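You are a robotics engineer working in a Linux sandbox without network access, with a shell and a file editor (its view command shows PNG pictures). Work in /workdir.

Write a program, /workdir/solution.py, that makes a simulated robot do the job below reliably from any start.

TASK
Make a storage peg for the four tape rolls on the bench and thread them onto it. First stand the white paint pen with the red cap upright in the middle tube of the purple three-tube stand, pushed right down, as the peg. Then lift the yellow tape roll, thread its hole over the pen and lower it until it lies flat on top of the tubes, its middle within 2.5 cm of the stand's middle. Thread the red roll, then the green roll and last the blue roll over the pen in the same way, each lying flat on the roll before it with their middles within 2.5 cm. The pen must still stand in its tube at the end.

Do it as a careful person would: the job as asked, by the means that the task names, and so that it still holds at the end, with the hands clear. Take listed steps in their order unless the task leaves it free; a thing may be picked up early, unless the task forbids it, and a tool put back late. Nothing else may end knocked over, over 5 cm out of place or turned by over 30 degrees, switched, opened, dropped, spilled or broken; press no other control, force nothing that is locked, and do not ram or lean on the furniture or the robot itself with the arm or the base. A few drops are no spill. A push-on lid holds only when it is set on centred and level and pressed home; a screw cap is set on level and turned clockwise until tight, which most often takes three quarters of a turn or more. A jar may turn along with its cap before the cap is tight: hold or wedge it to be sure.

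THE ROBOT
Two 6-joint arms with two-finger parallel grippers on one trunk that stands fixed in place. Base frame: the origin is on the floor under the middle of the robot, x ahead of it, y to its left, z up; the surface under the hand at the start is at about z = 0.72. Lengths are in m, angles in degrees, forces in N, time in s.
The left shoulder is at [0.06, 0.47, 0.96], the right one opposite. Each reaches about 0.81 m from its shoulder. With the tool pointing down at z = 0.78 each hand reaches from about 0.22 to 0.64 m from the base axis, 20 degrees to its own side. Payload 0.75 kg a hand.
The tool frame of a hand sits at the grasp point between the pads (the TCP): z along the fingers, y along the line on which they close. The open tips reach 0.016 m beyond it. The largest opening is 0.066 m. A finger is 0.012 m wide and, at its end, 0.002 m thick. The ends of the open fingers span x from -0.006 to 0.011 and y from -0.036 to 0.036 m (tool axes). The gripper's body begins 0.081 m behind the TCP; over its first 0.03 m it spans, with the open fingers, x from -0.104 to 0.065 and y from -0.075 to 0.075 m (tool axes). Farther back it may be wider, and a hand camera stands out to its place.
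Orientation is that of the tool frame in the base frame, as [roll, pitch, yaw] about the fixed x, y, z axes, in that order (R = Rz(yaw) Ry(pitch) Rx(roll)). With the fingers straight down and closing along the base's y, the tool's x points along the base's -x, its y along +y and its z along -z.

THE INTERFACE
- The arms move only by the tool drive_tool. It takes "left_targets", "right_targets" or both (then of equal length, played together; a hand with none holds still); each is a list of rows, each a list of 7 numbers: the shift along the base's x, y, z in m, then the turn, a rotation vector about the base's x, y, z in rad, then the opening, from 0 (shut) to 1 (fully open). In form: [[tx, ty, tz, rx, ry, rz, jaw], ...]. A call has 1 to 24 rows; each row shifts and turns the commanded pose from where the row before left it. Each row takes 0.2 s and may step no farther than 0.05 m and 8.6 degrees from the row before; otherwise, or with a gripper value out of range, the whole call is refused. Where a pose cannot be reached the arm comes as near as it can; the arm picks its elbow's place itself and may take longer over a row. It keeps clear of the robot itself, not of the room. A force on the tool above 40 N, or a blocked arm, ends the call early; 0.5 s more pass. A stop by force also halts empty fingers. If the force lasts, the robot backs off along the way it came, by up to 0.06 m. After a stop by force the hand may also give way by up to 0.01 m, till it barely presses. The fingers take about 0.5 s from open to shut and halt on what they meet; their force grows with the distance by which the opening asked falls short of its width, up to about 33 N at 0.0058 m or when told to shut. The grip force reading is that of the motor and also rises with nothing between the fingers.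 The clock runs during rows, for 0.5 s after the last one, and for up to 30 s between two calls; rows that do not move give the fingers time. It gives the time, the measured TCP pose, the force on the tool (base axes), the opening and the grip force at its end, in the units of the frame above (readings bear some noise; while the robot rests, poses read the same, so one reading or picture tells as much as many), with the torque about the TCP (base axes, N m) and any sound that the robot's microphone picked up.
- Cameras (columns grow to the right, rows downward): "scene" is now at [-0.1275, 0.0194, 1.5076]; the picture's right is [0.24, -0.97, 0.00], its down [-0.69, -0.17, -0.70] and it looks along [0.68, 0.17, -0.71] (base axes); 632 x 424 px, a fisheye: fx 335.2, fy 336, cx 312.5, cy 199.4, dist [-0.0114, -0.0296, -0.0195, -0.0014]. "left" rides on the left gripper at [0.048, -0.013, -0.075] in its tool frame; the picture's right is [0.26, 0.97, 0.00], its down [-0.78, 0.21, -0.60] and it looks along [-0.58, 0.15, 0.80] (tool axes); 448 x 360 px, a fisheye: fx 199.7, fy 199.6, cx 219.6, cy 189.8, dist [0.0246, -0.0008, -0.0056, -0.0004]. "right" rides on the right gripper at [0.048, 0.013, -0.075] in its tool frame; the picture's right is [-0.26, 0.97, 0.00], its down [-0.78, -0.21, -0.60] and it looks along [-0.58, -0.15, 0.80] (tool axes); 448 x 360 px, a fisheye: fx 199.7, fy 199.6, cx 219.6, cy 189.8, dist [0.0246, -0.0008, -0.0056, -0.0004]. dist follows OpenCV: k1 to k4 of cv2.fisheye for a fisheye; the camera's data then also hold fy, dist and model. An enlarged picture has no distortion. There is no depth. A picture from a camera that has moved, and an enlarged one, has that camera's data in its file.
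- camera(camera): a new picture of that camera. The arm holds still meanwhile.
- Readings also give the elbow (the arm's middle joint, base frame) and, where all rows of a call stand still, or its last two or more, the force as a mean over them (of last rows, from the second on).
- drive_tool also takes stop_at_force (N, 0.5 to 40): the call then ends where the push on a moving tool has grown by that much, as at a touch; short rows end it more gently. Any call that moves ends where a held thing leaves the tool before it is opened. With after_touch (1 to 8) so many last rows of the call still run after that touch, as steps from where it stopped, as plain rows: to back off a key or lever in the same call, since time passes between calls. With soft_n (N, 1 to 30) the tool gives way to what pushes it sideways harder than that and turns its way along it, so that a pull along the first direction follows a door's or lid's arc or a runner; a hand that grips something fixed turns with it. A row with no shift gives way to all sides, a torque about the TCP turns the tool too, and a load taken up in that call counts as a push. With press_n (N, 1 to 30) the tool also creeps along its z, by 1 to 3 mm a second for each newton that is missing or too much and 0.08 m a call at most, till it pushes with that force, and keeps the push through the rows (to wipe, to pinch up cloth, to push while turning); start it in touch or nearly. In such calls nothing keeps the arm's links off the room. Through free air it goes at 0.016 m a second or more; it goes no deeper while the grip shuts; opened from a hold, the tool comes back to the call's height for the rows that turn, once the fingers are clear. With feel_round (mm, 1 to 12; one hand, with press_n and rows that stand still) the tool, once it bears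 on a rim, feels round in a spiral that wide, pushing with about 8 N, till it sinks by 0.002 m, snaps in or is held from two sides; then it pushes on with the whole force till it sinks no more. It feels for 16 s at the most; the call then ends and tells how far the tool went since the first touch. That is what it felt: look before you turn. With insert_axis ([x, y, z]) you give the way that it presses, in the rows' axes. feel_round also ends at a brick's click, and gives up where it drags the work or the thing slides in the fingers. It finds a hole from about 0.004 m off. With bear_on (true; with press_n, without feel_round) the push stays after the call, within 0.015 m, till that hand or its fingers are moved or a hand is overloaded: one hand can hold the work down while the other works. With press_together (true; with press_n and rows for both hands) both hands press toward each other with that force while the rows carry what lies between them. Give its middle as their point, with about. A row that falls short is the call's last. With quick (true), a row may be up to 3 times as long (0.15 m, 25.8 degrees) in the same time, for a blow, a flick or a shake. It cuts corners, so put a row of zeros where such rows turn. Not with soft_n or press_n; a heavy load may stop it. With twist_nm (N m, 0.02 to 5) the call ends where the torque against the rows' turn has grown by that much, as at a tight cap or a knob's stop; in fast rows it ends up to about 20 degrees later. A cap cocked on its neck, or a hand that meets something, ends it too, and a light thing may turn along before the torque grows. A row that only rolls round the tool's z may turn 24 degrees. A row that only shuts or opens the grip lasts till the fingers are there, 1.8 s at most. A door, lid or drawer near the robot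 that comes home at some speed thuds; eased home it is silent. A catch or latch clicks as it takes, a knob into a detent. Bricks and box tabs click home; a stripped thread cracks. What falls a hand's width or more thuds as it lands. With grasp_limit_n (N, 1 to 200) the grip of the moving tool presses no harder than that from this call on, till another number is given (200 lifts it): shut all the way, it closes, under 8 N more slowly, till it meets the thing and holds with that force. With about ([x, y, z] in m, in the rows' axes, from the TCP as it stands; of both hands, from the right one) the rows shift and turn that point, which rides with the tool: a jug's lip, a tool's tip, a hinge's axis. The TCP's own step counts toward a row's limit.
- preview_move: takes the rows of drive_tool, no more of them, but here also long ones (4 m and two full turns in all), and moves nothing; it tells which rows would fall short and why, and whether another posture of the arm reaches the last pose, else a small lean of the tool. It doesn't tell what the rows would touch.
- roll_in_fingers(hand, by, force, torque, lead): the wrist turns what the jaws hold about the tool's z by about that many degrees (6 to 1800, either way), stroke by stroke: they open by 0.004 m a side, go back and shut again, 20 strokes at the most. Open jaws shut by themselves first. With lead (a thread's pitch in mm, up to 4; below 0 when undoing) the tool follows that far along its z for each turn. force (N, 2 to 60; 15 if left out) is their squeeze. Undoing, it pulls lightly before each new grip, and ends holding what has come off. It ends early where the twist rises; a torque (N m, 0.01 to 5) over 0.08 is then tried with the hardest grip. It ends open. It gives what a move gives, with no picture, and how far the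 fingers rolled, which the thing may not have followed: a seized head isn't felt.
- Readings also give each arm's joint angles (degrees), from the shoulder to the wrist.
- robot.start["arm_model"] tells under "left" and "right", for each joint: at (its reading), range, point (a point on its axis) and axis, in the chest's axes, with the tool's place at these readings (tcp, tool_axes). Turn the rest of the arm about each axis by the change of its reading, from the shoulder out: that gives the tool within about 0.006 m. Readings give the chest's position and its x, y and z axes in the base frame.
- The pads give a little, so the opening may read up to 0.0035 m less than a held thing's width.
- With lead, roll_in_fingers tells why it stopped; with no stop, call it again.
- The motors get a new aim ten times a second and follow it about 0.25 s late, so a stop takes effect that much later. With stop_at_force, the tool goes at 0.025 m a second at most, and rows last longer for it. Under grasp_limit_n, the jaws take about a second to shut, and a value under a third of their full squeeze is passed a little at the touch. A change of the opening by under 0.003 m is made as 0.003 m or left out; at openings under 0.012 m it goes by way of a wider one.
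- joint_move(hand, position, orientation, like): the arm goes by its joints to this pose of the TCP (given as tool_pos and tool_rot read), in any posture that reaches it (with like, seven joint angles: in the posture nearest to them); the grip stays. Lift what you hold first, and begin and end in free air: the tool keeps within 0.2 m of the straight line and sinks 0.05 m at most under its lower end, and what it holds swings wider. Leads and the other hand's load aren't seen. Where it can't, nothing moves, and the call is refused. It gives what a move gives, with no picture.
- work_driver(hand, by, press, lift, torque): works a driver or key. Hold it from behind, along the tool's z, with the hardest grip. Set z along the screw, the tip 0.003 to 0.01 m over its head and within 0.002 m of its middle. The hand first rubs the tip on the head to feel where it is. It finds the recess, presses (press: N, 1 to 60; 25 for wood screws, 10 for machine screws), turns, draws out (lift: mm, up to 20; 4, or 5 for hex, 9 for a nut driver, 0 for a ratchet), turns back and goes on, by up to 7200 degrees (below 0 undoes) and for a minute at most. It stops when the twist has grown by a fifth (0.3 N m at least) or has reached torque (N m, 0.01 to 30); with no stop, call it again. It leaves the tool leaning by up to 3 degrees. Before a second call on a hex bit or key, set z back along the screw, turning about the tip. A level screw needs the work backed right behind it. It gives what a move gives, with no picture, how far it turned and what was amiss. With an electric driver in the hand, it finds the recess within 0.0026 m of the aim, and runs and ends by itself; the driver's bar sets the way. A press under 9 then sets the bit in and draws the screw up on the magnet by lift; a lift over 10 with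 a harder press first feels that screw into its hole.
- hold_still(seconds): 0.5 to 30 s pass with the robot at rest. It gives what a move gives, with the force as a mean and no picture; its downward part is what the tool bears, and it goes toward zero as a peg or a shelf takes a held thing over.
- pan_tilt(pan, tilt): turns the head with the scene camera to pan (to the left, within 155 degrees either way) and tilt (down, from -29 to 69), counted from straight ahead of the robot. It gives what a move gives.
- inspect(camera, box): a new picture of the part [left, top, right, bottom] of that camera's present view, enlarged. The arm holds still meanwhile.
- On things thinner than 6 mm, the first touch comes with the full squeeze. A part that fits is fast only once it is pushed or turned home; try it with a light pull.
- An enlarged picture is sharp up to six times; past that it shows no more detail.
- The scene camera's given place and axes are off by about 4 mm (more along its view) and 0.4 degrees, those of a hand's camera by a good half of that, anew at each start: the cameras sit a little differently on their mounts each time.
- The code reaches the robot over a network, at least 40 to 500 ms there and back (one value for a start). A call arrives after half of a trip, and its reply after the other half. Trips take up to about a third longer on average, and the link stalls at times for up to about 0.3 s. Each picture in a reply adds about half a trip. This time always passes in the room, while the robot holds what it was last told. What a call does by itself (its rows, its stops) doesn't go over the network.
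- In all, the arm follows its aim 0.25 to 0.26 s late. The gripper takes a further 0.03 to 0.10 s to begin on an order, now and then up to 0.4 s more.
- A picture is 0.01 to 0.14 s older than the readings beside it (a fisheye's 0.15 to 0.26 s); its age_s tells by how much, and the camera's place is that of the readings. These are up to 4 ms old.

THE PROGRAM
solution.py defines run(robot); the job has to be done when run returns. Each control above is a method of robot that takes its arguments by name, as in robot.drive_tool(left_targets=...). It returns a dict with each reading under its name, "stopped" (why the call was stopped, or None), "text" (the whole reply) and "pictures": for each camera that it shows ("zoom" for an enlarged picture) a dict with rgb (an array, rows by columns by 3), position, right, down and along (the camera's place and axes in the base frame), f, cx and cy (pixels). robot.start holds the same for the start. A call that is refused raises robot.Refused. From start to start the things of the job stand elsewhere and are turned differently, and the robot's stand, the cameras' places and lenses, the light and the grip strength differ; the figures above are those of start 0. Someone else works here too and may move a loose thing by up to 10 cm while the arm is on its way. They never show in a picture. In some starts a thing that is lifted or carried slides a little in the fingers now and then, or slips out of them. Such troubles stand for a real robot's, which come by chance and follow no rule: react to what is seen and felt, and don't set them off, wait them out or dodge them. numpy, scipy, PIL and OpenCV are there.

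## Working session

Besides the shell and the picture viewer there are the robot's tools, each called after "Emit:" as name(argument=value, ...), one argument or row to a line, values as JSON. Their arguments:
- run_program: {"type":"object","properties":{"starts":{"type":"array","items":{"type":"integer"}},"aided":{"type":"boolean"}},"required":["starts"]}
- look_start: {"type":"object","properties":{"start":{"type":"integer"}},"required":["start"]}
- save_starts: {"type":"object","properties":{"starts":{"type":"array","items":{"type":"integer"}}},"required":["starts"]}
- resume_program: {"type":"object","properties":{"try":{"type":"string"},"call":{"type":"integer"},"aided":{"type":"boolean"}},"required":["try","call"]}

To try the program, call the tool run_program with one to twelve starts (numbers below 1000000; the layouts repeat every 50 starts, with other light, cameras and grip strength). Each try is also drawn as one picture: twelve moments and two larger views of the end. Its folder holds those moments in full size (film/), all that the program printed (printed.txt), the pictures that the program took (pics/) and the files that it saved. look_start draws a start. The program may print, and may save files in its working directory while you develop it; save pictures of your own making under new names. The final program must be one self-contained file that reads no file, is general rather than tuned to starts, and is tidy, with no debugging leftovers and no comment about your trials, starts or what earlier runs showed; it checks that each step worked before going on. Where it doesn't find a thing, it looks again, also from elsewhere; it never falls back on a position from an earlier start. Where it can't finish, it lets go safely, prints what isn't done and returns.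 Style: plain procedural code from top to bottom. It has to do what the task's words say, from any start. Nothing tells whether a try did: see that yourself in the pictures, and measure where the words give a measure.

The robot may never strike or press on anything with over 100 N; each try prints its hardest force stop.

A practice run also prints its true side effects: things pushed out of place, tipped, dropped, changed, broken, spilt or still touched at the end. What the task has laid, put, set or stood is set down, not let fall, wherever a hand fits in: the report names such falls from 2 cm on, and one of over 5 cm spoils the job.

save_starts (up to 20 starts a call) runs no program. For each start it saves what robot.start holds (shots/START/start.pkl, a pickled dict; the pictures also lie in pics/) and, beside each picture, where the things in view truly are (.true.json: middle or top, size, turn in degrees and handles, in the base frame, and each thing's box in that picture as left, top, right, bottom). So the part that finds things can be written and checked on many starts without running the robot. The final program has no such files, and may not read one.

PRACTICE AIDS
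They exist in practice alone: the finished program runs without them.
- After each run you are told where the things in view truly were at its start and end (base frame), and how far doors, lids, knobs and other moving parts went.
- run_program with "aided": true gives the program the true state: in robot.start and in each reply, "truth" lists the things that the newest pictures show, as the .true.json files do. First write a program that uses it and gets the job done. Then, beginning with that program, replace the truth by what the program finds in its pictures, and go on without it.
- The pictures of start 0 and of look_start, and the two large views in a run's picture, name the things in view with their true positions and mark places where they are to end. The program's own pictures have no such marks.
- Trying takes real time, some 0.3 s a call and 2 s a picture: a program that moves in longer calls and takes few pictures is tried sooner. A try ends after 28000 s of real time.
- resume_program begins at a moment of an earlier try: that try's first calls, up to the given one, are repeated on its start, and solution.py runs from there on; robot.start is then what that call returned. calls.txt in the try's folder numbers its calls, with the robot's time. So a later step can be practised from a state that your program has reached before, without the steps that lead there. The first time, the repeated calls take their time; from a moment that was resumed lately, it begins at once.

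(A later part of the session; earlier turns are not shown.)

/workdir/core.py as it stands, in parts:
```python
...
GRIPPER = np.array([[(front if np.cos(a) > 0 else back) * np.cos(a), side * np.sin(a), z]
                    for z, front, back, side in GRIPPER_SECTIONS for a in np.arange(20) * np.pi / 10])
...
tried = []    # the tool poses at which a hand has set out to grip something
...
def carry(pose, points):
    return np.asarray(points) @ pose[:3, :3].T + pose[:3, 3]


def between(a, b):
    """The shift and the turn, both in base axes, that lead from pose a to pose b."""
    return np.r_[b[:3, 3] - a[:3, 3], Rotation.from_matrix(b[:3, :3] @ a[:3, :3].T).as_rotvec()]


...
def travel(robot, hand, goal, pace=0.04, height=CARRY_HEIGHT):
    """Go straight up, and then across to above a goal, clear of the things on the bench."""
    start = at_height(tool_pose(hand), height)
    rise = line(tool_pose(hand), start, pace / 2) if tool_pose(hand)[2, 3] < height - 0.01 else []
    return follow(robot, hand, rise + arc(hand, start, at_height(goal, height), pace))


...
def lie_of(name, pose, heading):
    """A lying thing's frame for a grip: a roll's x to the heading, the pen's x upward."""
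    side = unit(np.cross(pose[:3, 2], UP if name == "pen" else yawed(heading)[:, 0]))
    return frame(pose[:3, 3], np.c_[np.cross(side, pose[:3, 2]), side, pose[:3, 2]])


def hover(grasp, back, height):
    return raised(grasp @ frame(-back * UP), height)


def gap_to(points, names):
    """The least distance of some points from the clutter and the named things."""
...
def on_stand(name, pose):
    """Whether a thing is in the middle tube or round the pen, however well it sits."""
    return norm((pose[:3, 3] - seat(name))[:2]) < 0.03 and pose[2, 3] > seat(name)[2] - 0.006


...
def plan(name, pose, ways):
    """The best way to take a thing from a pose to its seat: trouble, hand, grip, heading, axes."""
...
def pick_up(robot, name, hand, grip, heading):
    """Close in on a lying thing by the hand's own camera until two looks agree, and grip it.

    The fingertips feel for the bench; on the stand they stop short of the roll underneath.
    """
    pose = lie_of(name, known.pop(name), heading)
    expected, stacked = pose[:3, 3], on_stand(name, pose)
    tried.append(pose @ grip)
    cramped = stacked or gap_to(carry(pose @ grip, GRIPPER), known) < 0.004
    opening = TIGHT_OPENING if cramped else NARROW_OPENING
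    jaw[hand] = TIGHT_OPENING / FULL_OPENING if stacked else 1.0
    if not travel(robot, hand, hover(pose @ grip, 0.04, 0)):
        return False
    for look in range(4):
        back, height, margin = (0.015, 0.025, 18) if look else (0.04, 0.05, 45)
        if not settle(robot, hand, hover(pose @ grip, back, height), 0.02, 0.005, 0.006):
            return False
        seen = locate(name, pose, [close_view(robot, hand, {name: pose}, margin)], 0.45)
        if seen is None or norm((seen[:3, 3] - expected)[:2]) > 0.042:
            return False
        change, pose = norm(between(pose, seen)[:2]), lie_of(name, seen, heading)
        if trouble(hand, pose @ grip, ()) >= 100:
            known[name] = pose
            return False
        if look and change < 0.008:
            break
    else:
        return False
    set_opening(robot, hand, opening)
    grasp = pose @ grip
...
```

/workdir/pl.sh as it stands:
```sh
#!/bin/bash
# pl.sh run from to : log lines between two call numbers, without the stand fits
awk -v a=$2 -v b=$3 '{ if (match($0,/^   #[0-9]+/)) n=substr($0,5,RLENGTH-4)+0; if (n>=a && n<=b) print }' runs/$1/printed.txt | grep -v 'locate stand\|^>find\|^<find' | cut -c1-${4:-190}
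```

```bash
cd /workdir; ./pl.sh 026_start64 0 75 210
```

```text
>put_in_place ['pen'] call 3
   #4 t3.5 l n7 p[0.3301, 0.4788, 0.9784] q[-5, -20, 0, 127, 5, 65, -22] F[12.6, 0.0, 2.9] w0.0659
   #5 t6.1 r n10 p[0.3311, -0.4785, 0.9849] q[-5, -20, 0, 126, 5, 66, -22] F[11.4, 0.3, 1.8] w0.0659
 [9] locate pen sup 0.93 [371.3  36.5 726. ] ax[-57.3  -0.1   0.5] d[ 2.5 -3.1 -2.1  0.   0.5  0.1]
GRIP pen left z [-0.87, 0.0, -0.5] x [-0.5, 0.0, 0.87] heading 0 cost 4.8
>pick_up ['pen', 'left', 0] call 9
   #10 t11.1 l n14 p[0.2861, 0.0376, 0.9187] q[74, 25, 0, 88, -33, 64, 88] F[-2.7, 15.1, -0.9] w0.0659
   #11 t12.8 l n5 p[0.2793, 0.039, 0.8235] q[75, 32, 0, 96, -39, 50, 100] F[0.7, -1.7, 5.8] w0.0659
 [12] locate pen sup 0.96 [362.7  -3.2 743.6] ax[-56.8   7.   -3.4] d[ -8.6 -39.6  17.6  -0.1  -3.9  -7.1]
   #13 t14.3 l n3 p[0.2863, 0.0098, 0.7895] q[75, 39, 0, 92, -46, 45, 100] F[-2.8, 13.3, 4.9] w0.0659
 [14] locate pen sup 0.93 [359.2  -3.4 742.1] ax[-56.7   7.3  -3.6] d[-3.5 -0.2 -1.5  0.2 -0.2 -0.2]
<pick_up False
   #15 t19.5 l n22 p[0.3309, 0.4712, 0.9826] q[-4, -20, 0, 126, 5, 66, -20] F[13.8, -0.6, 0.0] w0.0659
>plan_shift ['pen', np.float64(0.26), 100] call 17
<plan_shift ['left', '[11.7  0.  65.1] ax[-53.8   0.  -19.6]', 0, '[428.7 183.9 728.1] ax[-49.6 -28.6   0. ]']
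>shift_over ['pen', 'left', 0] call 17
GRIP pen left z [-0.94, 0.0, -0.34] x [-0.34, 0.0, 0.94] heading 0 cost 3.1
>pick_up ['pen', 'left', 0] call 17
   #18 t25.8 l n16 p[0.2802, 0.0112, 0.9142] q[73, 28, 0, 82, -26, 64, 76] F[-4.5, 15.5, -0.4] w0.0659
   #19 t27.2 l n4 p[0.2754, 0.0103, 0.8383] q[73, 33, 0, 88, -28, 52, 82] F[1.0, -1.7, 6.0] w0.0659
 [20] locate pen sup 0.97 [371.2   3.3 743.5] ax[-56.9   5.8  -3.9] d[12.   6.7  1.4  0.2 -0.3  1.4]
   #21 t28.6 l n3 p[0.2988, 0.0102, 0.7907] q[71, 40, 0, 87, -30, 47, 84] F[-5.8, 12.6, 5.7] w0.0659
 [22] locate pen sup 0.91 [364.8   4.3 742.7] ax[-56.7   6.3  -5.1] d[-6.5  1.  -0.8  0.6 -1.3 -0.4]
   #23 t30.0 l n2 p[0.2996, 0.0096, 0.7905] q[71, 40, 0, 87, -30, 47, 84] F[-4.7, 11.7, 5.0] w0.034
   #24 t31.4 l n4 p[0.2997, 0.0134, 0.7594] q[71, 43, 0, 88, -34, 42, 89] F[1.1, -2.2, 5.7] w0.034
   #25 t32.9 l n5 p[0.299, 0.0152, 0.744] q[71, 45, 0, 88, -35, 41, 90] F[-0.3, 3.1, 6.6] w0.034 press
   #26 t34.5 l n5 p[0.299, 0.0142, 0.7425] q[71, 45, 0, 88, -36, 41, 91] F[-6.4, 12.9, 14.5] w0.0348 press
   #27 t35.3 l n1 p[0.2987, 0.0147, 0.7425] q[71, 45, 0, 88, -36, 41, 90] F[5.6, -11.9, -3.5] w0.0337
   #28 t36.5 l n2 p[0.2978, 0.0161, 0.7422] q[71, 45, 0, 88, -35, 41, 90] F[3.3, -5.9, -0.4] w0.0144
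<pick_up True
>lay_down ['left', 0.82] call 28
   #29 t39.9 l n14 p[0.3681, 0.1504, 0.812] q[55, 30, 0, 98, -26, 53, 100] F[8.7, -12.3, -8.7] w0.0144
   #30 t41.3 l n4 p[0.3735, 0.1523, 0.7679] q[54, 35, 0, 100, -29, 45, 105] F[-0.2, -3.1, 5.6] w0.0144
   #31 t42.1 l n1 p[0.3736, 0.1514, 0.7598] q[54, 37, 0, 100, -29, 45, 105] F[-6.9, 11.4, 3.8] w0.0144
   #32 t43.7 l n5 p[0.3724, 0.1517, 0.7483] q[54, 38, 0, 99, -29, 44, 106] F[-6.2, 9.9, 6.0] w0.0144 press
   #33 t45.3 l n5 p[0.3726, 0.1509, 0.7426] q[54, 39, 0, 99, -29, 43, 107] F[-8.0, 8.8, 8.7] w0.0144 press
   #34 t46.9 l n5 p[0.3728, 0.1502, 0.7409] q[54, 39, 0, 99, -30, 43, 107] F[-6.7, 9.9, 11.3] w0.0144 press
   #35 t48.5 l n5 p[0.373, 0.15, 0.7409] q[54, 39, 0, 99, -30, 43, 107] F[-8.4, 9.7, 10.3] w0.0144 press
   #36 t49.3 l n1 p[0.3716, 0.1512, 0.7415] q[54, 39, 0, 99, -29, 44, 106] F[-3.3, 4.4, -3.7] w0.0144
   #37 t50.5 l n2 p[0.3726, 0.1503, 0.7416] q[54, 39, 0, 99, -29, 44, 106] F[6.2, -8.8, -5.9] w0.0344
   #38 t52.7 l n8 p[0.3665, 0.1501, 0.7923] q[55, 33, 0, 99, -26, 51, 102] F[1.1, -1.2, -9.1] w0.0344
<lay_down None
<shift_over None
   #39 t57.7 l n22 p[0.3317, 0.4742, 0.9877] q[-5, -20, 0, 125, 6, 68, -21] F[12.6, 0.4, 0.5] w0.0344
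 [43] locate pen sup 0.91 [422.  215.  723.5] ax[-45.3 -35.1   0.1] d[-3.8  2.9 -4.6  0.1  0.1  2.8]
GRIP pen left z [-0.77, 0.0, -0.64] x [0.64, 0.0, -0.77] heading 0 cost 3.6
>pick_up ['pen', 'left', 0] call 43
   #44 t63.4 l n18 p[0.3433, 0.156, 0.9207] q[65, 22, 0, 95, -39, 76, -64] F[-6.3, 14.0, 0.0] w0.0659
   #45 t65.2 l n6 p[0.3413, 0.1531, 0.8146] q[66, 34, 0, 100, -44, 65, -51] F[1.6, -2.3, 5.5] w0.0659
 [46] locate pen sup 0.98 [432.3 175.7 743.1] ax[-49.7 -28.5  -1.6] d[ 10.4 -39.2  19.6   0.9  -1.4  -8. ]
   #47 t66.4 l n2 p[0.3562, 0.1338, 0.7851] q[66, 39, 0, 98, -50, 60, -52] F[-6.0, 11.2, 5.7] w0.0659
 [48] locate pen sup 0.93 [429.7 173.6 742.1] ax[-49.7 -28.4  -1.7] d[-2.6 -2.1 -1.   0.2 -0.  -0.1]
<pick_up False
   #49 t72.1 l n24 p[0.3404, 0.4648, 0.9765] q[1, -17, 0, 124, 0, 66, -21] F[13.8, -2.0, 2.2] w0.0659
   #50 t72.8 l n1 p[0.3317, 0.474, 0.9795] q[-2, -19, 0, 126, 2, 66, -18] F[13.2, -1.2, 3.3] w0.0659
 [54] locate pen sup 0.93 [421.8 214.9 723.7] ax[-45.3 -35.1   0.1] d[-4.   2.9 -4.4  0.1  0.1  2.8]
GRIP pen left z [-0.77, 0.0, -0.64] x [-0.64, 0.0, 0.77] heading 0 cost 3.6
>pick_up ['pen', 'left', 0] call 54
   #55 t78.3 l n17 p[0.3437, 0.1587, 0.9201] q[65, 23, 0, 96, -41, 78, 118] F[-5.4, 13.1, 0.6] w0.0659
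   #56 t80.1 l n6 p[0.3439, 0.1557, 0.8178] q[65, 34, 0, 100, -44, 65, 129] F[-0.2, -2.3, 5.5] w0.0659
 [57] locate pen sup 0.93 [429.7 173.  742.8] ax[-49.3 -29.   -3. ] d[  7.9 -41.8  19.1   1.9  -2.5  -7.4]
<pick_up False
   #58 t85.8 l n24 p[0.3326, 0.4765, 0.979] q[-4, -19, 0, 126, 4, 66, -20] F[14.1, -0.5, 0.6] w0.0659
 [62] locate pen sup 0.92 [422.4 215.2 723.2] ax[-45.2 -35.2  -0.3] d[-3.4  3.2 -4.9  0.3 -0.1  2.9]
GRIP pen left z [-0.77, 0.0, -0.64] x [0.64, 0.0, -0.77] heading 0 cost 6.6
>pick_up ['pen', 'left', 0] call 62
   #63 t91.6 l n18 p[0.3423, 0.1548, 0.9208] q[65, 22, 0, 95, -39, 77, -63] F[-4.5, 13.8, -0.3] w0.0659
   #64 t93.5 l n6 p[0.3423, 0.1556, 0.8134] q[65, 34, 0, 100, -44, 65, -51] F[1.0, -2.6, 5.1] w0.0659
 [65] locate pen sup 0.97 [432.1 175.9 743.4] ax[-49.7 -28.5  -1.8] d[  9.7 -39.4  20.2   0.8  -1.3  -8.1]
   #66 t94.8 l n2 p[0.3563, 0.1329, 0.7834] q[66, 40, 0, 98, -50, 60, -51] F[-5.3, 11.6, 7.0] w0.0659
 [67] locate pen sup 0.93 [428.9 174.2 743.3] ax[-49.7 -28.4  -1.7] d[-3.2 -1.7 -0.1  0.2  0.2 -0.1]
   #68 t96.2 l n2 p[0.3569, 0.1324, 0.7836] q[66, 40, 0, 97, -50, 60, -52] F[-2.3, 8.9, 4.8] w0.034
   #69 t97.4 l n3 p[0.3616, 0.1361, 0.7633] q[65, 43, 0, 97, -52, 58, -50] F[-4.5, 10.0, 6.8] w0.034
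   #70 t99.0 l n5 p[0.3615, 0.1366, 0.7504] q[65, 44, 0, 97, -52, 57, -48] F[-5.7, 10.3, 7.0] w0.034 press
   #71 t100.6 l n5 p[0.3621, 0.1367, 0.7403] q[65, 46, 0, 96, -53, 56, -47] F[-7.5, 9.4, 11.8] w0.0333 press
   #72 t101.4 l n1 p[0.3618, 0.1372, 0.7404] q[65, 46, 0, 96, -53, 56, -47] F[6.0, -15.0, -6.3] w0.0344
   #73 t102.6 l n2 p[0.361, 0.1382, 0.7403] q[65, 46, 0, 96, -53, 56, -48] F[3.4, -4.6, 0.3] w0.0144
<pick_up True
>bring ['pen', 'left'] call 73
   #74 t108.0 l n24 p[0.3389, 0.0922, 0.8713] q[48, 27, 0, 90, 16, 60, -80] F[-7.0, 7.4, 2.7] w0.0144
   #75 t110.6 l n10 p[0.4532, 0.0616, 0.8675] q[34, 34, 0, 92, 67, 39, -99] F[0.1, 0.1, 5.4] w0.0144
>lower ['pen', 'left'] call 75
```

```bash
cd /workdir; python3 - <<'EOF'
s=open('core.py').read()
s=s.replace('''    expected, stacked = pose[:3, 3], on_stand(name, pose)
    tried.append(pose @ grip)
    cramped = stacked or gap_to(carry(pose @ grip, GRIPPER), known) < 0.004
''','''    planned, stacked = pose @ grip, on_stand(name, pose)
    leeway = 0.04 + 0.02 * any(norm(between(old, planned)[:3]) < 0.03 for old in tried)
    tried.append(planned)
    cramped = stacked or gap_to(carry(planned, GRIPPER), known) < 0.004
''')
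s=s.replace('''    if not travel(robot, hand, hover(pose @ grip, 0.04, 0)):''','''    if not travel(robot, hand, hover(planned, 0.04, 0)):''')
s=s.replace('''        if seen is None or norm((seen[:3, 3] - expected)[:2]) > 0.042:
            return False
        change, pose = norm(between(pose, seen)[:2]), lie_of(name, seen, heading)
''','''        if seen is None:
            return False
        change, pose = norm(between(pose, seen)[:2]), lie_of(name, seen, heading)
        if norm(between(planned, pose @ grip)[:2]) > leeway:
            return False
''')
s=s.replace('''    The fingertips feel for the bench; on the stand they stop short of the roll underneath.
''','''    A thing that shows far from where it was has been moved, and needs a new plan. The fingertips
    feel for the bench; on the stand they stop short of the roll underneath.
''')
open('core.py','w').write(s)
EOF
diff core_v6.py core.py | head -60; cat core.py dbg.py > solution.py
```

```text
794c794,795
<     The fingertips feel for the bench; on the stand they stop short of the roll underneath.
---
>     A thing that shows far from where it was has been moved, and needs a new plan. The fingertips
>     feel for the bench; on the stand they stop short of the roll underneath.
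797,799c798,801
<     expected, stacked = pose[:3, 3], on_stand(name, pose)
<     tried.append(pose @ grip)
<     cramped = stacked or gap_to(carry(pose @ grip, GRIPPER), known) < 0.004
---
>     planned, stacked = pose @ grip, on_stand(name, pose)
>     leeway = 0.04 + 0.02 * any(norm(between(old, planned)[:3]) < 0.03 for old in tried)
>     tried.append(planned)
>     cramped = stacked or gap_to(carry(planned, GRIPPER), known) < 0.004
802c804
<     if not travel(robot, hand, hover(pose @ grip, 0.04, 0)):
---
>     if not travel(robot, hand, hover(planned, 0.04, 0)):
809c811
<         if seen is None or norm((seen[:3, 3] - expected)[:2]) > 0.042:
---
>         if seen is None:
811a814,815
>         if norm(between(planned, pose @ grip)[:2]) > leeway:
>             return False
850,853c854,860
<     """Where the held pen's foot may go next on its way down; None once it is in the tube."""
<     goal, mouth = seat("pen"), TUBE_TOP - TUBE_FLOOR
<     height, miss = place[2] - goal[2], norm((place - goal)[:2])
<     if height < mouth - 0.005 and miss < 0.008:
---
>     """Where the held pen's foot may go next on its way down; None once it is in the tube.
> 
>     It nears the mouth only from above, since joints that turn back lead the tool astray.
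>     """
>     mouth = carry(known["stand"], TUBE_TOP * UP)
>     height, miss = place[2] - mouth[2], norm((place - mouth)[:2])
>     if height < -0.004 and miss < 0.008:
855,857c862,866
<     if miss < 0.0015 and mouth + 0.001 < height < mouth + 0.012:
<         return goal + (mouth - 0.014) * UP
<     return goal + (mouth + (0.006 if miss < 0.006 else 0.018)) * UP
---
>     if height < 0.008 and miss < 0.0017:
>         return mouth - 0.012 * UP
>     if height < 0.0045 or miss > 0.006:
>         return mouth + 0.022 * UP
>     return mouth + np.clip(height - 0.007, 0.003, 0.012) * UP
867,868c876,877
<     toward_hand = (carry(tool, -0.05 * UP) - place) @ axes * [1, name != "yellow", 0]
<     goal = seat(name) + 0.0045 * axes @ unit(toward_hand)
---
>     toward_hand = unit((carry(tool, -0.05 * UP) - place) * [1, 1, 0]) @ axes
>     goal = seat(name) + 0.0045 * axes @ (toward_hand * [1, name != "yellow", 0])
881c890
<     for _ in range(14):
---
>     for _ in range(20):
898,899c907,912
<             across = 0.0015 if place[2] > seat(name)[2] else 0.004
```

Emit:
run_program(
  starts=[64,70,71,72,73,75,76,77],
  aided=true,
)

```text
start 64: the program ran to its end; ended at 352 s after 278 calls; force stops 0; side effects: none; picture: runs/027_start64/film.png
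truly, at the start (base frame, m): paint pen middle [0.309, 0.03, 0.728], turned -90.0 degrees; paint pen stand middle well top [0.452, 0.049, 0.728], turned 90.0 degrees; tape roll middle [0.33, 0.227, 0.73], turned 11.0 degrees; assembly bench top [0.66, 0.0, 0.72], turned 0.0 degrees; tape roll middle [0.33, -0.124, 0.73], turned 5.0 degrees; tape roll middle [0.478, 0.39, 0.73], turned 143.0 degrees; masking tape middle [0.47, -0.219, 0.726], turned 93.0 degrees; ball bearing middle [0.555, -0.135, 0.723], turned -92.0 degrees; idler wheel middle [0.562, -0.05, 0.729], turned -88.0 degrees; paint pen stand middle [0.452, 0.049, 0.744], turned 90.0 degrees; ball bearing middle [0.595, -0.15, 0.723], turned -88.0 degrees; badge back middle [0.562, -0.25, 0.723], turned -88.0 degrees; paint pen cap middle [0.255, 0.03, 0.728], turned -90.0 degrees; ball bearing middle [0.63, -0.13, 0.723], turned -95.0 degrees; idler wheel middle [0.63, -0.03, 0.729], turned -95.0 degrees; badge back middle [0.63, -0.24, 0.723], turned -95.0 degrees
truly, at the end (base frame, m): paint pen middle [0.457, 0.047, 0.789], turned 26.0 degrees; paint pen stand middle well top [0.455, 0.047, 0.728], turned 90.0 degrees; tape roll middle [0.452, 0.046, 0.778], turned 26.0 degrees; assembly bench top [0.66, 0.0, 0.72], turned 0.0 degrees; tape roll middle [0.458, 0.043, 0.798], turned -17.0 degrees; tape roll middle [0.453, 0.052, 0.818], turned 114.0 degrees; masking tape middle [0.456, 0.044, 0.834], turned -176.0 degrees; game turret middle [0.49, 0.65, 0.748], turned -95.0 degrees; game turret middle [0.43, 0.71, 0.748], turned -88.0 degrees; printed vase middle [0.602, 0.53, 0.765], turned 0.0 degrees; printed vase middle [0.601, 0.421, 0.765], turned 20.0 degrees; brass eyelet middle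 [0.55, -0.515, 0.722], turned -88.0 degrees; sponge middle [0.39, -0.73, 0.736]; brass eyelet middle [0.575, -0.495, 0.722], turned -95.0 degrees; leather key tag middle [0.58, -0.43, 0.722], turned -88.0 degrees; brass eyelet middle [0.58, -0.535, 0.722], turned -92.0 degrees
truly, parts that move: insert press power switch turns from 0 (shut) to 24 (open) degrees: -0 at the start, -0 to -0 on the way, -0 at the end; insert press ram slides from 0 (shut) to 58 (open) mm: -0 at the start, -0 to -0 on the way, -0 at the end
.8 l n12 p[0.3286, 0.4834, 0.9795] q[-6, -20, 0, 127, 4, 65, -23] F[13.0, -0.4, -0.5] w0.0659
MEASURE [276, 277] blue sup 0.94 off [ 1.4 -2.8  0.1] ax [ 0.6 -0.3] dguess [ 1.4 -2.8  0.1] tilt 0 ERR [0.4 0.2 0.1]
MEASURE [276, 277] cap sup 0.98 off [ 2.1  0.2 -0.6] ax [-0.4 -0.4] dguess [ 1.  -0.1  0.1] TRUE [ 2.  0. 61.] tilt 0 ERR [-0.8 -0.5 53.4]
<check [np.True_, True]
<put_in_place None
The pen stands in the middle tube with the four rolls round it.
............................................................................................................................................................................................................................................................................................................
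............................................................................................................................................................................................................................................................................................................
............................................................................................................................................................................................................................................................................................................
............................................................................................................................................................................................................................................................................................................
............................................................................................................................................................................................................................................................................................................
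............................................................................................................................................................................................................................................................................................................
EVENTS ['pen', 'yellow', 'red', 'green', 'blue'] ['pick_up(pen)#14', 'lay_down(left)#37', 'shift_over(pen)#37', 'pick_up(yellow)#106', 'pick_up(yellow)#112', 'shift_over(yellow)#112', 'rej-red#161', 'pick_up(red)#161'] real 1020 cpu 22

start 70: the program ran to its end; ended at 261 s after 215 calls; force stops 0; side effects: none; picture: runs/027_start70/film.png
truly, at the start (base frame, m): paint pen middle [0.359, -0.02, 0.728], turned -90.0 degrees; paint pen stand middle well top [0.502, -0.096, 0.728], turned 90.0 degrees; tape roll middle [0.403, 0.205, 0.73], turned -176.0 degrees; assembly bench top [0.71, -0.05, 0.72], turned 0.0 degrees; tape roll middle [0.372, -0.184, 0.73], turned -9.0 degrees; tape roll middle [0.487, 0.346, 0.73], turned -158.0 degrees; masking tape middle [0.5, -0.25, 0.726], turned 0.0 degrees; paint pen stand middle [0.502, -0.096, 0.744], turned 90.0 degrees; paint pen cap middle [0.305, -0.02, 0.728], turned -90.0 degrees; ball bearing middle [0.605, -0.185, 0.723], turned -92.0 degrees; idler wheel middle [0.612, -0.1, 0.729], turned -88.0 degrees; badge back middle [0.612, -0.3, 0.723], turned -88.0 degrees; ball bearing middle [0.645, -0.2, 0.723], turned -88.0 degrees; ball bearing middle [0.68, -0.18, 0.723], turned -95.0 degrees; printed mount middle [0.61, 0.115, 0.729], turned -88.0 degrees; idler wheel middle [0.68, -0.08, 0.729], turned -95.0 degrees
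truly, at the end (base frame, m): paint pen middle [0.498, -0.102, 0.79], turned 166.0 degrees; paint pen stand middle well top [0.502, -0.096, 0.728], turned 90.0 degrees; tape roll middle [0.503, -0.098, 0.778], turned 116.0 degrees; assembly bench top [0.71, -0.05, 0.72], turned 0.0 degrees; tape roll middle [0.504, -0.098, 0.798], turned 80.0 degrees; tape roll middle [0.503, -0.094, 0.818], turned -124.0 degrees; masking tape middle [0.502, -0.103, 0.834], turned -2.0 degrees; game turret middle [0.48, 0.66, 0.748], turned -88.0 degrees; game turret middle [0.54, 0.6, 0.748], turned -95.0 degrees; printed vase middle [0.652, 0.48, 0.765], turned 0.0 degrees; badge front middle [0.612, -0.385, 0.723], turned -88.0 degrees; leather key tag middle [0.63, -0.48, 0.722], turned -88.0 degrees; sponge middle [0.44, -0.78, 0.736]; printed vase middle [0.651, 0.371, 0.765], turned 20.0 degrees; toy rocket middle [0.63, 0.62, 0.757], turned -95.0 degrees; paint pen cap middle [0.493, -0.109, 0.843], turned 166.0 degrees
truly, parts that move: insert press power switch turns from 0 (shut) to 24 (open) degrees: -0 at the start, -0 to -0 on the way, -0 at the end
>check ['blue', 'left'] call 212
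 [213] locate stand sup 0.99 [492.3 -88.5 717.9] ax[-0.2 -0.2 57.3] d[-0.2 -0.1  0.1  0.  -0.  -0. ]
 [214] locate stand sup 0.98 [500.8 -94.2 730.5] ax[ 5.6  4.5 56.9] d[ 8.5 -5.7 12.6 -4.5  5.9  4.2]
   #215 t260.8 l n13 p[0.3304, 0.4798, 0.9913] q[-5, -22, 0, 126, 4, 66, -22] F[11.1, 0.7, 1.8] w0.0655
MEASURE [213, 214] blue sup 0.93 off [ 0.8 -6.8  0. ] ax [ 0.7 -0.5] dguess [ 0.8 -6.8  0. ]
MEASURE [213, 214] cap sup 0.96 off [2.1 2.4 0.9] ax [-6. -8.] dguess [-0.  -0.4 -0.9]
<check [np.True_, True]
<put_in_place None
The pen stands in the middle tube with the four rolls round it.
............................................................................................................................................................................................................................................................................................................
............................................................................................................................................................................................................................................................................................................
............................................................................................................................................................................................................................................................................................................
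............................................................................................................................................................................................................................................................................................................
............................................................................................................................................................................................................................................................................................................
............................................................................................................................................................................................................................................................................................................
EVENTS ['pen', 'yellow', 'red', 'green', 'blue'] [] real 816 cpu 14

start 71: the program ran to its end; ended at 315 s after 197 calls; force stops 0; side effects: none; picture: runs/027_start71/film.png
truly, at the start (base frame, m): paint pen middle [0.309, 0.08, 0.728], turned -90.0 degrees; paint pen stand middle well top [0.463, 0.047, 0.728], turned 90.0 degrees; tape roll middle [0.324, 0.269, 0.73], turned -14.0 degrees; assembly bench top [0.66, 0.05, 0.72], turned 0.0 degrees; tape roll middle [0.328, -0.072, 0.73], turned 179.0 degrees; tape roll middle [0.416, 0.453, 0.73], turned 19.0 degrees; masking tape middle [0.451, -0.162, 0.726], turned 89.0 degrees; printed mount middle [0.56, 0.215, 0.729], turned -88.0 degrees; paint pot cap middle [0.625, 0.325, 0.772], turned -92.0 degrees; paint pen stand middle [0.463, 0.047, 0.744], turned 90.0 degrees; paint pen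 cap middle [0.255, 0.08, 0.728], turned -90.0 degrees; paint pot middle [0.625, 0.325, 0.747], turned -92.0 degrees; printed mount middle [0.62, 0.22, 0.729], turned -95.0 degrees; paint pot cap middle [0.675, 0.295, 0.772], turned -88.0 degrees; ball bearing middle [0.555, -0.085, 0.723], turned -92.0 degrees; idler wheel middle [0.562, 0.0, 0.729], turned -88.0 degrees
truly, at the end (base frame, m): paint pen middle [0.464, 0.045, 0.789], turned -1.0 degrees; paint pen stand middle well top [0.463, 0.047, 0.728], turned 90.0 degrees; tape roll middle [0.464, 0.048, 0.778], turned 15.0 degrees; assembly bench top [0.66, 0.05, 0.72], turned 0.0 degrees; tape roll middle [0.465, 0.049, 0.798], turned 122.0 degrees; tape roll middle [0.466, 0.05, 0.818], turned -2.0 degrees; masking tape middle [0.466, 0.045, 0.834], turned 179.0 degrees; sponge middle [0.39, -0.68, 0.736]; printed vase middle [0.601, 0.471, 0.765], turned 20.0 degrees; paint pen middle [0.49, -0.661, 0.728], turned 0.0 degrees; game turret middle [0.49, 0.7, 0.748], turned -95.0 degrees; printed vase middle [0.602, 0.58, 0.765], turned 0.0 degrees; test cube middle [0.58, -0.57, 0.73], turned -88.0 degrees; game turret middle [0.43, 0.76, 0.748], turned -88.0 degrees; leather key tag middle [0.58, -0.38, 0.722], turned -88.0 degrees; paint pot cap middle [0.625, 0.325, 0.772], turned -92.0 degrees
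truly, parts that move: insert press power switch turns from 0 (shut) to 24 (open) degrees: -0 at the start, -0 to -0 on the way, -0 at the end; insert press ram slides from 0 (shut) to 58 (open) mm: -0 at the start, -0 to -0 on the way, -0 at the end; bench scale tare button slides from 0 (shut) to 3 (open) mm: -0 at the start, -0 to -0 on the way, -0 at the end
] d[-0.1  0.   0.1  0.  -0.  -0. ]
 [196] locate stand sup 0.96 [463.   50.9 716. ] ax[-1.8 -1.1 57.3] d[ 7.4  3.6 -7.4  1.  -1.6 -2.4]
   #197 t315.1 l n11 p[0.3286, 0.4802, 0.9833] q[-5, -21, 0, 127, 4, 65, -22] F[11.9, 0.6, 2.9] w0.066
MEASURE [195, 196] blue sup 0.95 off [ 3.2 -2.1  0.1] ax [ 0.7 -0.3] dguess [ 3.2 -2.1  0.1] tilt 0 ERR [ 0.2 -0.1  0.1]
MEASURE [195, 196] cap sup 0.99 off [ 0.8 -1.7 -0.5] ax [-0.2 -0.3] dguess [-0.5 -0.1  0.1] TRUE [ 1. -2. 61.] tilt 0 ERR [-0.6 -0.2 53.5]
<check [np.True_, True]
<put_in_place None
The pen stands in the middle tube with the four rolls round it.
............................................................................................................................................................................................................................................................................................................
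............................................................................................................................................................................................................................................................................................................
............................................................................................................................................................................................................................................................................................................
............................................................................................................................................................................................................................................................................................................
............................................................................................................................................................................................................................................................................................................
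............................................................................................................................................................................................................................................................................................................
EVENTS ['pen', 'yellow', 'red', 'green', 'blue'] ['pick_up(yellow)#58'] real 912 cpu 13

start 72: the program ran to its end; ended at 374 s after 230 calls; force stops 0; side effects: none; picture: runs/027_start72/film.png
truly, at the start (base frame, m): paint pen middle [0.359, 0.03, 0.728], turned -90.0 degrees; paint pen stand middle well top [0.51, 0.025, 0.728], turned 90.0 degrees; tape roll middle [0.374, 0.208, 0.73], turned -116.0 degrees; assembly bench top [0.71, 0.0, 0.72], turned 0.0 degrees; tape roll middle [0.353, -0.07, 0.73], turned -88.0 degrees; tape roll middle [0.568, 0.286, 0.73], turned -60.0 degrees; masking tape middle [0.466, -0.217, 0.726], turned 95.0 degrees; paint pen cap middle [0.305, 0.03, 0.728], turned -90.0 degrees; paint pen stand middle [0.51, 0.025, 0.744], turned 90.0 degrees; printed mount middle [0.61, 0.165, 0.729], turned -88.0 degrees; paint pot cap middle [0.675, 0.275, 0.772], turned -92.0 degrees; ball bearing middle [0.605, -0.135, 0.723], turned -92.0 degrees; idler wheel middle [0.612, -0.05, 0.729], turned -88.0 degrees; printed mount middle [0.67, 0.17, 0.729], turned -95.0 degrees; paint pot middle [0.675, 0.275, 0.747], turned -92.0 degrees; badge back middle [0.612, -0.25, 0.723], turned -88.0 degrees
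truly, at the end (base frame, m): paint pen middle [0.513, 0.022, 0.789], turned 9.0 degrees; paint pen stand middle well top [0.511, 0.024, 0.728], turned 90.0 degrees; tape roll middle [0.514, 0.024, 0.778], turned -178.0 degrees; assembly bench top [0.71, 0.0, 0.72], turned 0.0 degrees; tape roll middle [0.513, 0.028, 0.798], turned -138.0 degrees; tape roll middle [0.508, 0.031, 0.818], turned -61.0 degrees; masking tape middle [0.506, 0.021, 0.834], turned 84.0 degrees; game turret middle [0.54, 0.65, 0.748], turned -95.0 degrees; game turret middle [0.48, 0.71, 0.748], turned -88.0 degrees; sponge middle [0.44, -0.73, 0.736]; printed vase middle [0.652, 0.53, 0.765], turned 0.0 degrees; printed vase middle [0.651, 0.421, 0.765], turned 20.0 degrees; brass eyelet middle [0.625, -0.495, 0.722], turned -95.0 degrees; paint pen middle [0.54, -0.711, 0.728], turned 0.0 degrees; leather key tag middle [0.63, -0.43, 0.722], turned -88.0 degrees; badge front middle [0.612, -0.335, 0.723], turned -88.0 degrees
truly, parts that move: insert press power switch turns from 0 (shut) to 24 (open) degrees: -0 at the start, -0 to -0 on the way, -0 at the end; insert press ram slides from 0 (shut) to 58 (open) mm: -0 at the start, -0 to -0 on the way, -0 at the end; bench scale tare button slides from 0 (shut) to 3 (open) mm: -0 at the start, -0 to -0 on the way, -0 at the end
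 -0.   0. ]
 [229] locate stand sup 0.99 [514.   21.6 717.5] ax[-0.8 -1.  57.3] d[ 0.5 -5.1 -4.4  0.5 -0.5  0.5]
   #230 t373.5 l n10 p[0.3301, 0.4813, 0.9851] q[-5, -21, 0, 126, 4, 65, -22] F[12.6, 0.8, 2.2] w0.0661
MEASURE [228, 229] blue sup 0.97 off [-5.1 -2.4  0. ] ax [ 0.1 -0.5] dguess [-5.1 -2.4  0. ]
MEASURE [228, 229] cap sup 1.00 off [ 1.2 -1.4 -0.7] ax [-0.5 -0.5] dguess [ 0.2 -0.   0.3]
<check [np.True_, True]
<put_in_place None
The pen stands in the middle tube with the four rolls round it.
............................................................................................................................................................................................................................................................................................................
............................................................................................................................................................................................................................................................................................................
............................................................................................................................................................................................................................................................................................................
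............................................................................................................................................................................................................................................................................................................
............................................................................................................................................................................................................................................................................................................
............................................................................................................................................................................................................................................................................................................
EVENTS ['pen', 'yellow', 'red', 'green', 'blue'] ['rej-yellow#60', 'pick_up(yellow)#60', 'TEXT#79', 'STOP#79', 'bring(yellow)#79', 'rej-yellow#82', 'check(yellow)#84'] real 1121 cpu 14

start 73: the program ran to its end; ended at 300 s after 212 calls; force stops 0; side effects: none; picture: runs/027_start73/film.png
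truly, at the start (base frame, m): paint pen middle [0.359, 0.08, 0.728], turned -90.0 degrees; paint pen stand middle well top [0.518, 0.115, 0.728], turned 90.0 degrees; tape roll middle [0.392, 0.294, 0.73], turned -66.0 degrees; assembly bench top [0.71, 0.05, 0.72], turned 0.0 degrees; tape roll middle [0.4, -0.1, 0.73], turned 0.0 degrees; tape roll middle [0.526, 0.374, 0.73], turned -31.0 degrees; masking tape middle [0.515, -0.188, 0.726], turned 83.0 degrees; paint pen cap middle [0.305, 0.08, 0.728], turned -90.0 degrees; paint pen stand middle [0.518, 0.115, 0.744], turned 90.0 degrees; paint pot cap middle [0.675, 0.325, 0.772], turned -92.0 degrees; printed mount middle [0.61, 0.215, 0.729], turned -88.0 degrees; printed vase middle [0.651, 0.471, 0.765], turned 20.0 degrees; paint pot middle [0.675, 0.325, 0.747], turned -92.0 degrees; ball bearing middle [0.605, -0.085, 0.723], turned -92.0 degrees; paint pot cap middle [0.725, 0.295, 0.772], turned -88.0 degrees; idler wheel middle [0.612, 0.0, 0.729], turned -88.0 degrees
truly, at the end (base frame, m): paint pen middle [0.519, 0.112, 0.789], turned 5.0 degrees; paint pen stand middle well top [0.519, 0.114, 0.728], turned 90.0 degrees; tape roll middle [0.523, 0.113, 0.778], turned -55.0 degrees; assembly bench top [0.71, 0.05, 0.72], turned 0.0 degrees; tape roll middle [0.524, 0.116, 0.798], turned -49.0 degrees; tape roll middle [0.523, 0.118, 0.818], turned -48.0 degrees; masking tape middle [0.522, 0.118, 0.834], turned 41.0 degrees; sponge middle [0.44, -0.68, 0.736]; paint pen middle [0.54, -0.661, 0.728], turned 0.0 degrees; game turret middle [0.54, 0.7, 0.748], turned -95.0 degrees; printed vase middle [0.651, 0.471, 0.765], turned 20.0 degrees; game turret middle [0.48, 0.76, 0.748], turned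 -88.0 degrees; test cube middle [0.63, -0.57, 0.73], turned -88.0 degrees; printed vase middle [0.652, 0.58, 0.765], turned 0.0 degrees; leather key tag middle [0.63, -0.38, 0.722], turned -88.0 degrees; paint pen cap middle [0.54, -0.715, 0.729], turned 0.0 degrees
truly, parts that move: insert press power switch turns from 0 (shut) to 24 (open) degrees: -0 at the start, -0 to -0 on the way, -0 at the end
.  -0.   0. ]
 [211] locate stand sup 0.95 [519.4 115.5 715.5] ax[-0.   0.2 57.3] d[ 2.  -3.1  2.9 -0.2  0.3 -2.6]
   #212 t299.5 r n14 p[0.3308, -0.4771, 0.9897] q[-4, -21, 0, 126, 4, 66, -21] F[12.8, 0.6, 1.2] w0.066
MEASURE [210, 211] blue sup 0.89 off [ 3.1  3.8 -0.3] ax [0.4 0.2] dguess [ 3.1  3.8 -0.3] tilt 0 ERR [ 0.1 -0.2 -0.3]
MEASURE [210, 211] cap sup 0.90 off [-0.1 -1.7 -0.3] ax [-0.4 -0.3] dguess [0.2 0.  0.4] TRUE [ 0. -2. 61.] tilt 0 ERR [-1.  -0.3 53.7]
<check [np.True_, True]
<put_in_place None
The pen stands in the middle tube with the four rolls round it.
............................................................................................................................................................................................................................................................................................................
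............................................................................................................................................................................................................................................................................................................
............................................................................................................................................................................................................................................................................................................
............................................................................................................................................................................................................................................................................................................
............................................................................................................................................................................................................................................................................................................
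............................................................................................................................................................................................................................................................................................................
EVENTS ['pen', 'yellow', 'red', 'green', 'blue'] ['lay_down(right)#178', 'shift_over(blue)#178'] real 836 cpu 18

start 75: the program ran to its end; ended at 276 s after 210 calls; force stops 0; side effects: none; picture: runs/027_start75/film.png
truly, at the start (base frame, m): paint pen middle [0.309, -0.02, 0.728], turned -90.0 degrees; paint pen stand middle well top [0.447, -0.055, 0.728], turned 90.0 degrees; tape roll middle [0.38, 0.166, 0.73], turned 28.0 degrees; assembly bench top [0.66, -0.05, 0.72], turned 0.0 degrees; tape roll middle [0.35, -0.2, 0.73], turned 0.0 degrees; tape roll middle [0.522, 0.208, 0.73], turned -103.0 degrees; masking tape middle [0.444, -0.367, 0.726], turned 84.0 degrees; paint pen cap middle [0.255, -0.02, 0.728], turned -90.0 degrees; paint pen stand middle [0.447, -0.055, 0.744], turned 90.0 degrees; badge back middle [0.562, -0.3, 0.723], turned -88.0 degrees; ball bearing middle [0.555, -0.185, 0.723], turned -92.0 degrees; badge front middle [0.562, -0.385, 0.723], turned -88.0 degrees; ball bearing middle [0.595, -0.2, 0.723], turned -88.0 degrees; printed mount middle [0.56, 0.115, 0.729], turned -88.0 degrees; idler wheel middle [0.562, -0.1, 0.729], turned -88.0 degrees; badge back middle [0.63, -0.29, 0.723], turned -95.0 degrees
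truly, at the end (base frame, m): paint pen middle [0.441, -0.057, 0.79], turned 159.0 degrees; paint pen stand middle well top [0.447, -0.055, 0.728], turned 90.0 degrees; tape roll middle [0.449, -0.057, 0.778], turned -61.0 degrees; assembly bench top [0.66, -0.05, 0.72], turned 0.0 degrees; tape roll middle [0.451, -0.057, 0.798], turned -2.0 degrees; tape roll middle [0.449, -0.051, 0.818], turned -103.0 degrees; masking tape middle [0.449, -0.057, 0.834], turned 89.0 degrees; game turret middle [0.49, 0.6, 0.748], turned -95.0 degrees; game turret middle [0.43, 0.66, 0.748], turned -88.0 degrees; printed vase middle [0.602, 0.48, 0.765], turned 0.0 degrees; badge front middle [0.562, -0.385, 0.723], turned -88.0 degrees; leather key tag middle [0.58, -0.48, 0.722], turned -88.0 degrees; printed vase middle [0.601, 0.371, 0.765], turned 20.0 degrees; toy rocket middle [0.58, 0.62, 0.757], turned -95.0 degrees; badge back middle [0.562, -0.3, 0.723], turned -88.0 degrees; leather key tag middle [0.63, -0.475, 0.722], turned -95.0 degrees
truly, parts that move: insert press power switch turns from 0 (shut) to 24 (open) degrees: -0 at the start, -0 to -0 on the way, -0 at the end; bench scale tare button slides from 0 (shut) to 3 (open) mm: -0 at the start, -0 to -0 on the way, -0 at the end; badge press ram slides from 0 (shut) to 46 (open) mm: -0 at the start, -0 to -0 on the way, -0 at the end; arbor press ram slides from 0 (shut) to 50 (open) mm: -0 at the start, -0 to -0 on the way, -0 at the end
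-0.1 -0.  -0.  -0. ]
 [209] locate stand sup 0.98 [450.3 -53.4 724.7] ax[ 0.3  0.6 57.3] d[ 8.9  3.9  4.8 -0.4  0.5  0.1]
   #210 t276.4 l n11 p[0.3289, 0.4761, 0.9846] q[-3, -21, 0, 127, 3, 65, -21] F[12.2, 0.5, 0.6] w0.0657
MEASURE [208, 209] blue sup 0.93 off [ 2.4 -2.6  0.1] ax [0.8 0.2] dguess [ 2.4 -2.6  0.1] tilt 0 ERR [ 0.4 -0.6  0.1]
MEASURE [208, 209] cap sup 0.77 off [3.8 1.1 0.4] ax [-9.3 -3.7] dguess [ 0.3  0.  -1.5] TRUE [-6. -2. 62.] tilt 10 ERR [-8.9 -4.2 51.6]
<check [np.True_, True]
<put_in_place None
The pen stands in the middle tube with the four rolls round it.
............................................................................................................................................................................................................................................................................................................
............................................................................................................................................................................................................................................................................................................
............................................................................................................................................................................................................................................................................................................
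............................................................................................................................................................................................................................................................................................................
............................................................................................................................................................................................................................................................................................................
............................................................................................................................................................................................................................................................................................................
EVENTS ['pen', 'yellow', 'red', 'green', 'blue'] ['rej-yellow#56', 'pick_up(yellow)#56'] real 914 cpu 14

start 76: the program ran to its end; ended at 344 s after 228 calls; force stops 0; side effects: none; picture: runs/027_start76/film.png
truly, at the start (base frame, m): paint pen middle [0.259, -0.02, 0.728], turned -90.0 degrees; paint pen stand middle well top [0.393, -0.066, 0.728], turned 90.0 degrees; tape roll middle [0.286, 0.255, 0.73], turned -62.0 degrees; assembly bench top [0.61, -0.05, 0.72], turned 0.0 degrees; tape roll middle [0.3, -0.2, 0.73], turned 0.0 degrees; tape roll middle [0.444, 0.32, 0.73], turned 165.0 degrees; masking tape middle [0.41, -0.21, 0.726], turned -178.0 degrees; paint pen stand middle [0.393, -0.066, 0.744], turned 90.0 degrees; idler wheel middle [0.512, -0.1, 0.729], turned -88.0 degrees; ball bearing middle [0.505, -0.185, 0.723],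 turned -92.0 degrees; ball bearing middle [0.545, -0.2, 0.723], turned -88.0 degrees; idler wheel middle [0.58, -0.08, 0.729], turned -95.0 degrees; ball bearing middle [0.58, -0.18, 0.723], turned -95.0 degrees; brass insert middle [0.505, 0.045, 0.726], turned -92.0 degrees; badge back middle [0.512, -0.3, 0.723], turned -88.0 degrees; paint pen cap middle [0.205, -0.02, 0.728], turned -90.0 degrees
truly, at the end (base frame, m): paint pen middle [0.395, -0.069, 0.789], turned -2.0 degrees; paint pen stand middle well top [0.394, -0.068, 0.728], turned 90.0 degrees; tape roll middle [0.395, -0.07, 0.778], turned -37.0 degrees; assembly bench top [0.61, -0.05, 0.72], turned 0.0 degrees; tape roll middle [0.396, -0.071, 0.798], turned -5.0 degrees; tape roll middle [0.391, -0.065, 0.818], turned 147.0 degrees; masking tape middle [0.393, -0.071, 0.834], turned -162.0 degrees; game turret middle [0.44, 0.6, 0.748], turned -95.0 degrees; game turret middle [0.38, 0.66, 0.748], turned -88.0 degrees; printed vase middle [0.552, 0.48, 0.765], turned 0.0 degrees; printed vase middle [0.551, 0.371, 0.765], turned 20.0 degrees; leather key tag middle [0.53, -0.48, 0.722], turned -88.0 degrees; badge front middle [0.512, -0.385, 0.723], turned -88.0 degrees; toy rocket middle [0.53, 0.62, 0.757], turned -95.0 degrees; leather key tag middle [0.58, -0.475, 0.722], turned -95.0 degrees; badge back middle [0.512, -0.3, 0.723], turned -88.0 degrees
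truly, parts that move: insert press power switch turns from 0 (shut) to 24 (open) degrees: -0 at the start, -0 to -0 on the way, -0 at the end
 [400.  -69.6 717.9] ax[-0.4  0.1 57.3] d[-1.6 -4.2  3.3  0.1  0.3  2.1]
   #228 t343.9 l n11 p[0.3303, 0.4795, 0.9843] q[-4, -21, 0, 126, 4, 65, -22] F[13.6, 0.8, 2.2] w0.0655
MEASURE [226, 227] blue sup 0.91 off [-0.5 -3.3 -0.3] ax [ 0.2 -0.2] dguess [-0.5 -3.3 -0.3] tilt 0 ERR [ 0.5 -0.3 -0.3]
MEASURE [226, 227] cap sup 0.88 off [ 1.2 -1.2 -0.2] ax [-0.8  0.4] dguess [ 0.8 -0.3  0.6] TRUE [ 1. -1. 61.] tilt 0 ERR [-1.4  0.6 53.8]
<check [np.True_, True]
<put_in_place None
The pen stands in the middle tube with the four rolls round it.
............................................................................................................................................................................................................................................................................................................
............................................................................................................................................................................................................................................................................................................
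............................................................................................................................................................................................................................................................................................................
............................................................................................................................................................................................................................................................................................................
............................................................................................................................................................................................................................................................................................................
............................................................................................................................................................................................................................................................................................................
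EVENTS ['pen', 'yellow', 'red', 'green', 'blue'] ['rej-pen#9', 'rej-pen#10', 'rej-pen#11', 'lay_down(left)#36', 'shift_over(pen)#36'] real 941 cpu 15

start 77: the program ran to its end; ended at 377 s after 209 calls; force stops 0; side effects: none; picture: runs/027_start77/film.png
truly, at the start (base frame, m): paint pen middle [0.309, 0.08, 0.728], turned -90.0 degrees; paint pen stand middle well top [0.462, 0.075, 0.728], turned 90.0 degrees; tape roll middle [0.32, 0.28, 0.73], turned -22.0 degrees; assembly bench top [0.66, 0.05, 0.72], turned 0.0 degrees; tape roll middle [0.35, -0.1, 0.73], turned 0.0 degrees; tape roll middle [0.495, 0.441, 0.73], turned 174.0 degrees; masking tape middle [0.47, -0.154, 0.726], turned -87.0 degrees; paint pot cap middle [0.625, 0.325, 0.772], turned -92.0 degrees; printed vase middle [0.601, 0.471, 0.765], turned 20.0 degrees; paint pot middle [0.625, 0.325, 0.747], turned -92.0 degrees; paint pen cap middle [0.255, 0.08, 0.728], turned -90.0 degrees; paint pen stand middle [0.462, 0.075, 0.744], turned 90.0 degrees; paint pot cap middle [0.68, 0.35, 0.772], turned -95.0 degrees; paint pot cap middle [0.675, 0.295, 0.772], turned -88.0 degrees; printed mount middle [0.56, 0.215, 0.729], turned -88.0 degrees; ball bearing middle [0.555, -0.085, 0.723], turned -92.0 degrees
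truly, at the end (base frame, m): paint pen middle [0.461, 0.073, 0.789], turned 0.0 degrees; paint pen stand middle well top [0.462, 0.075, 0.728], turned 90.0 degrees; tape roll middle [0.465, 0.075, 0.778], turned -2.0 degrees; assembly bench top [0.66, 0.05, 0.72], turned 0.0 degrees; tape roll middle [0.462, 0.078, 0.798], turned -66.0 degrees; tape roll middle [0.463, 0.079, 0.818], turned 139.0 degrees; masking tape middle [0.465, 0.073, 0.834], turned -2.0 degrees; sponge middle [0.39, -0.68, 0.736]; printed vase middle [0.601, 0.471, 0.765], turned 20.0 degrees; brass eyelet middle [0.55, -0.465, 0.722], turned -88.0 degrees; paint pen middle [0.49, -0.661, 0.728], turned 0.0 degrees; game turret middle [0.49, 0.7, 0.748], turned -95.0 degrees; printed vase middle [0.602, 0.58, 0.765], turned 0.0 degrees; test cube middle [0.58, -0.57, 0.73], turned -88.0 degrees; game turret middle [0.43, 0.76, 0.748], turned -88.0 degrees; leather key tag middle [0.58, -0.38, 0.722], turned -88.0 degrees
truly, parts that move: insert press power switch turns from 0 (shut) to 24 (open) degrees: -0 at the start, -0 to -0 on the way, -0 at the end; bench scale tare button slides from 0 (shut) to 3 (open) mm: -0 at the start, -0 to -0 on the way, -0 at the end
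[208] locate stand sup 0.93 [463.8  83.2 717.4] ax[-3.5 -2.2 57.2] d[ 6.8 16.5 -5.5  2.7 -2.7 -4.5]
   #209 t376.2 l n12 p[0.3286, 0.4778, 0.9847] q[-4, -21, 0, 126, 3, 66, -21] F[14.3, -0.2, 2.4] w0.0655
MEASURE [207, 208] blue sup 0.97 off [ 3.1 -2.3  0.2] ax [0.1 0.4] dguess [ 3.1 -2.3  0.2] tilt 0 ERR [ 0.1 -0.3  0.2]
MEASURE [207, 208] cap sup 1.00 off [-1.8 -2.1 -0.7] ax [-0.4  0.5] dguess [0.1 0.2 0.4] TRUE [-1. -2. 61.] tilt 0 ERR [-1.5  0.8 53.3]
<check [np.True_, True]
<put_in_place None
The pen stands in the middle tube with the four rolls round it.
............................................................................................................................................................................................................................................................................................................
............................................................................................................................................................................................................................................................................................................
............................................................................................................................................................................................................................................................................................................
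............................................................................................................................................................................................................................................................................................................
............................................................................................................................................................................................................................................................................................................
............................................................................................................................................................................................................................................................................................................
EVENTS ['pen', 'yellow', 'red', 'green', 'blue'] ['pick_up(yellow)#55', 'rej-green#135', 'pick_up(green)#135'] real 993 cpu 13
```

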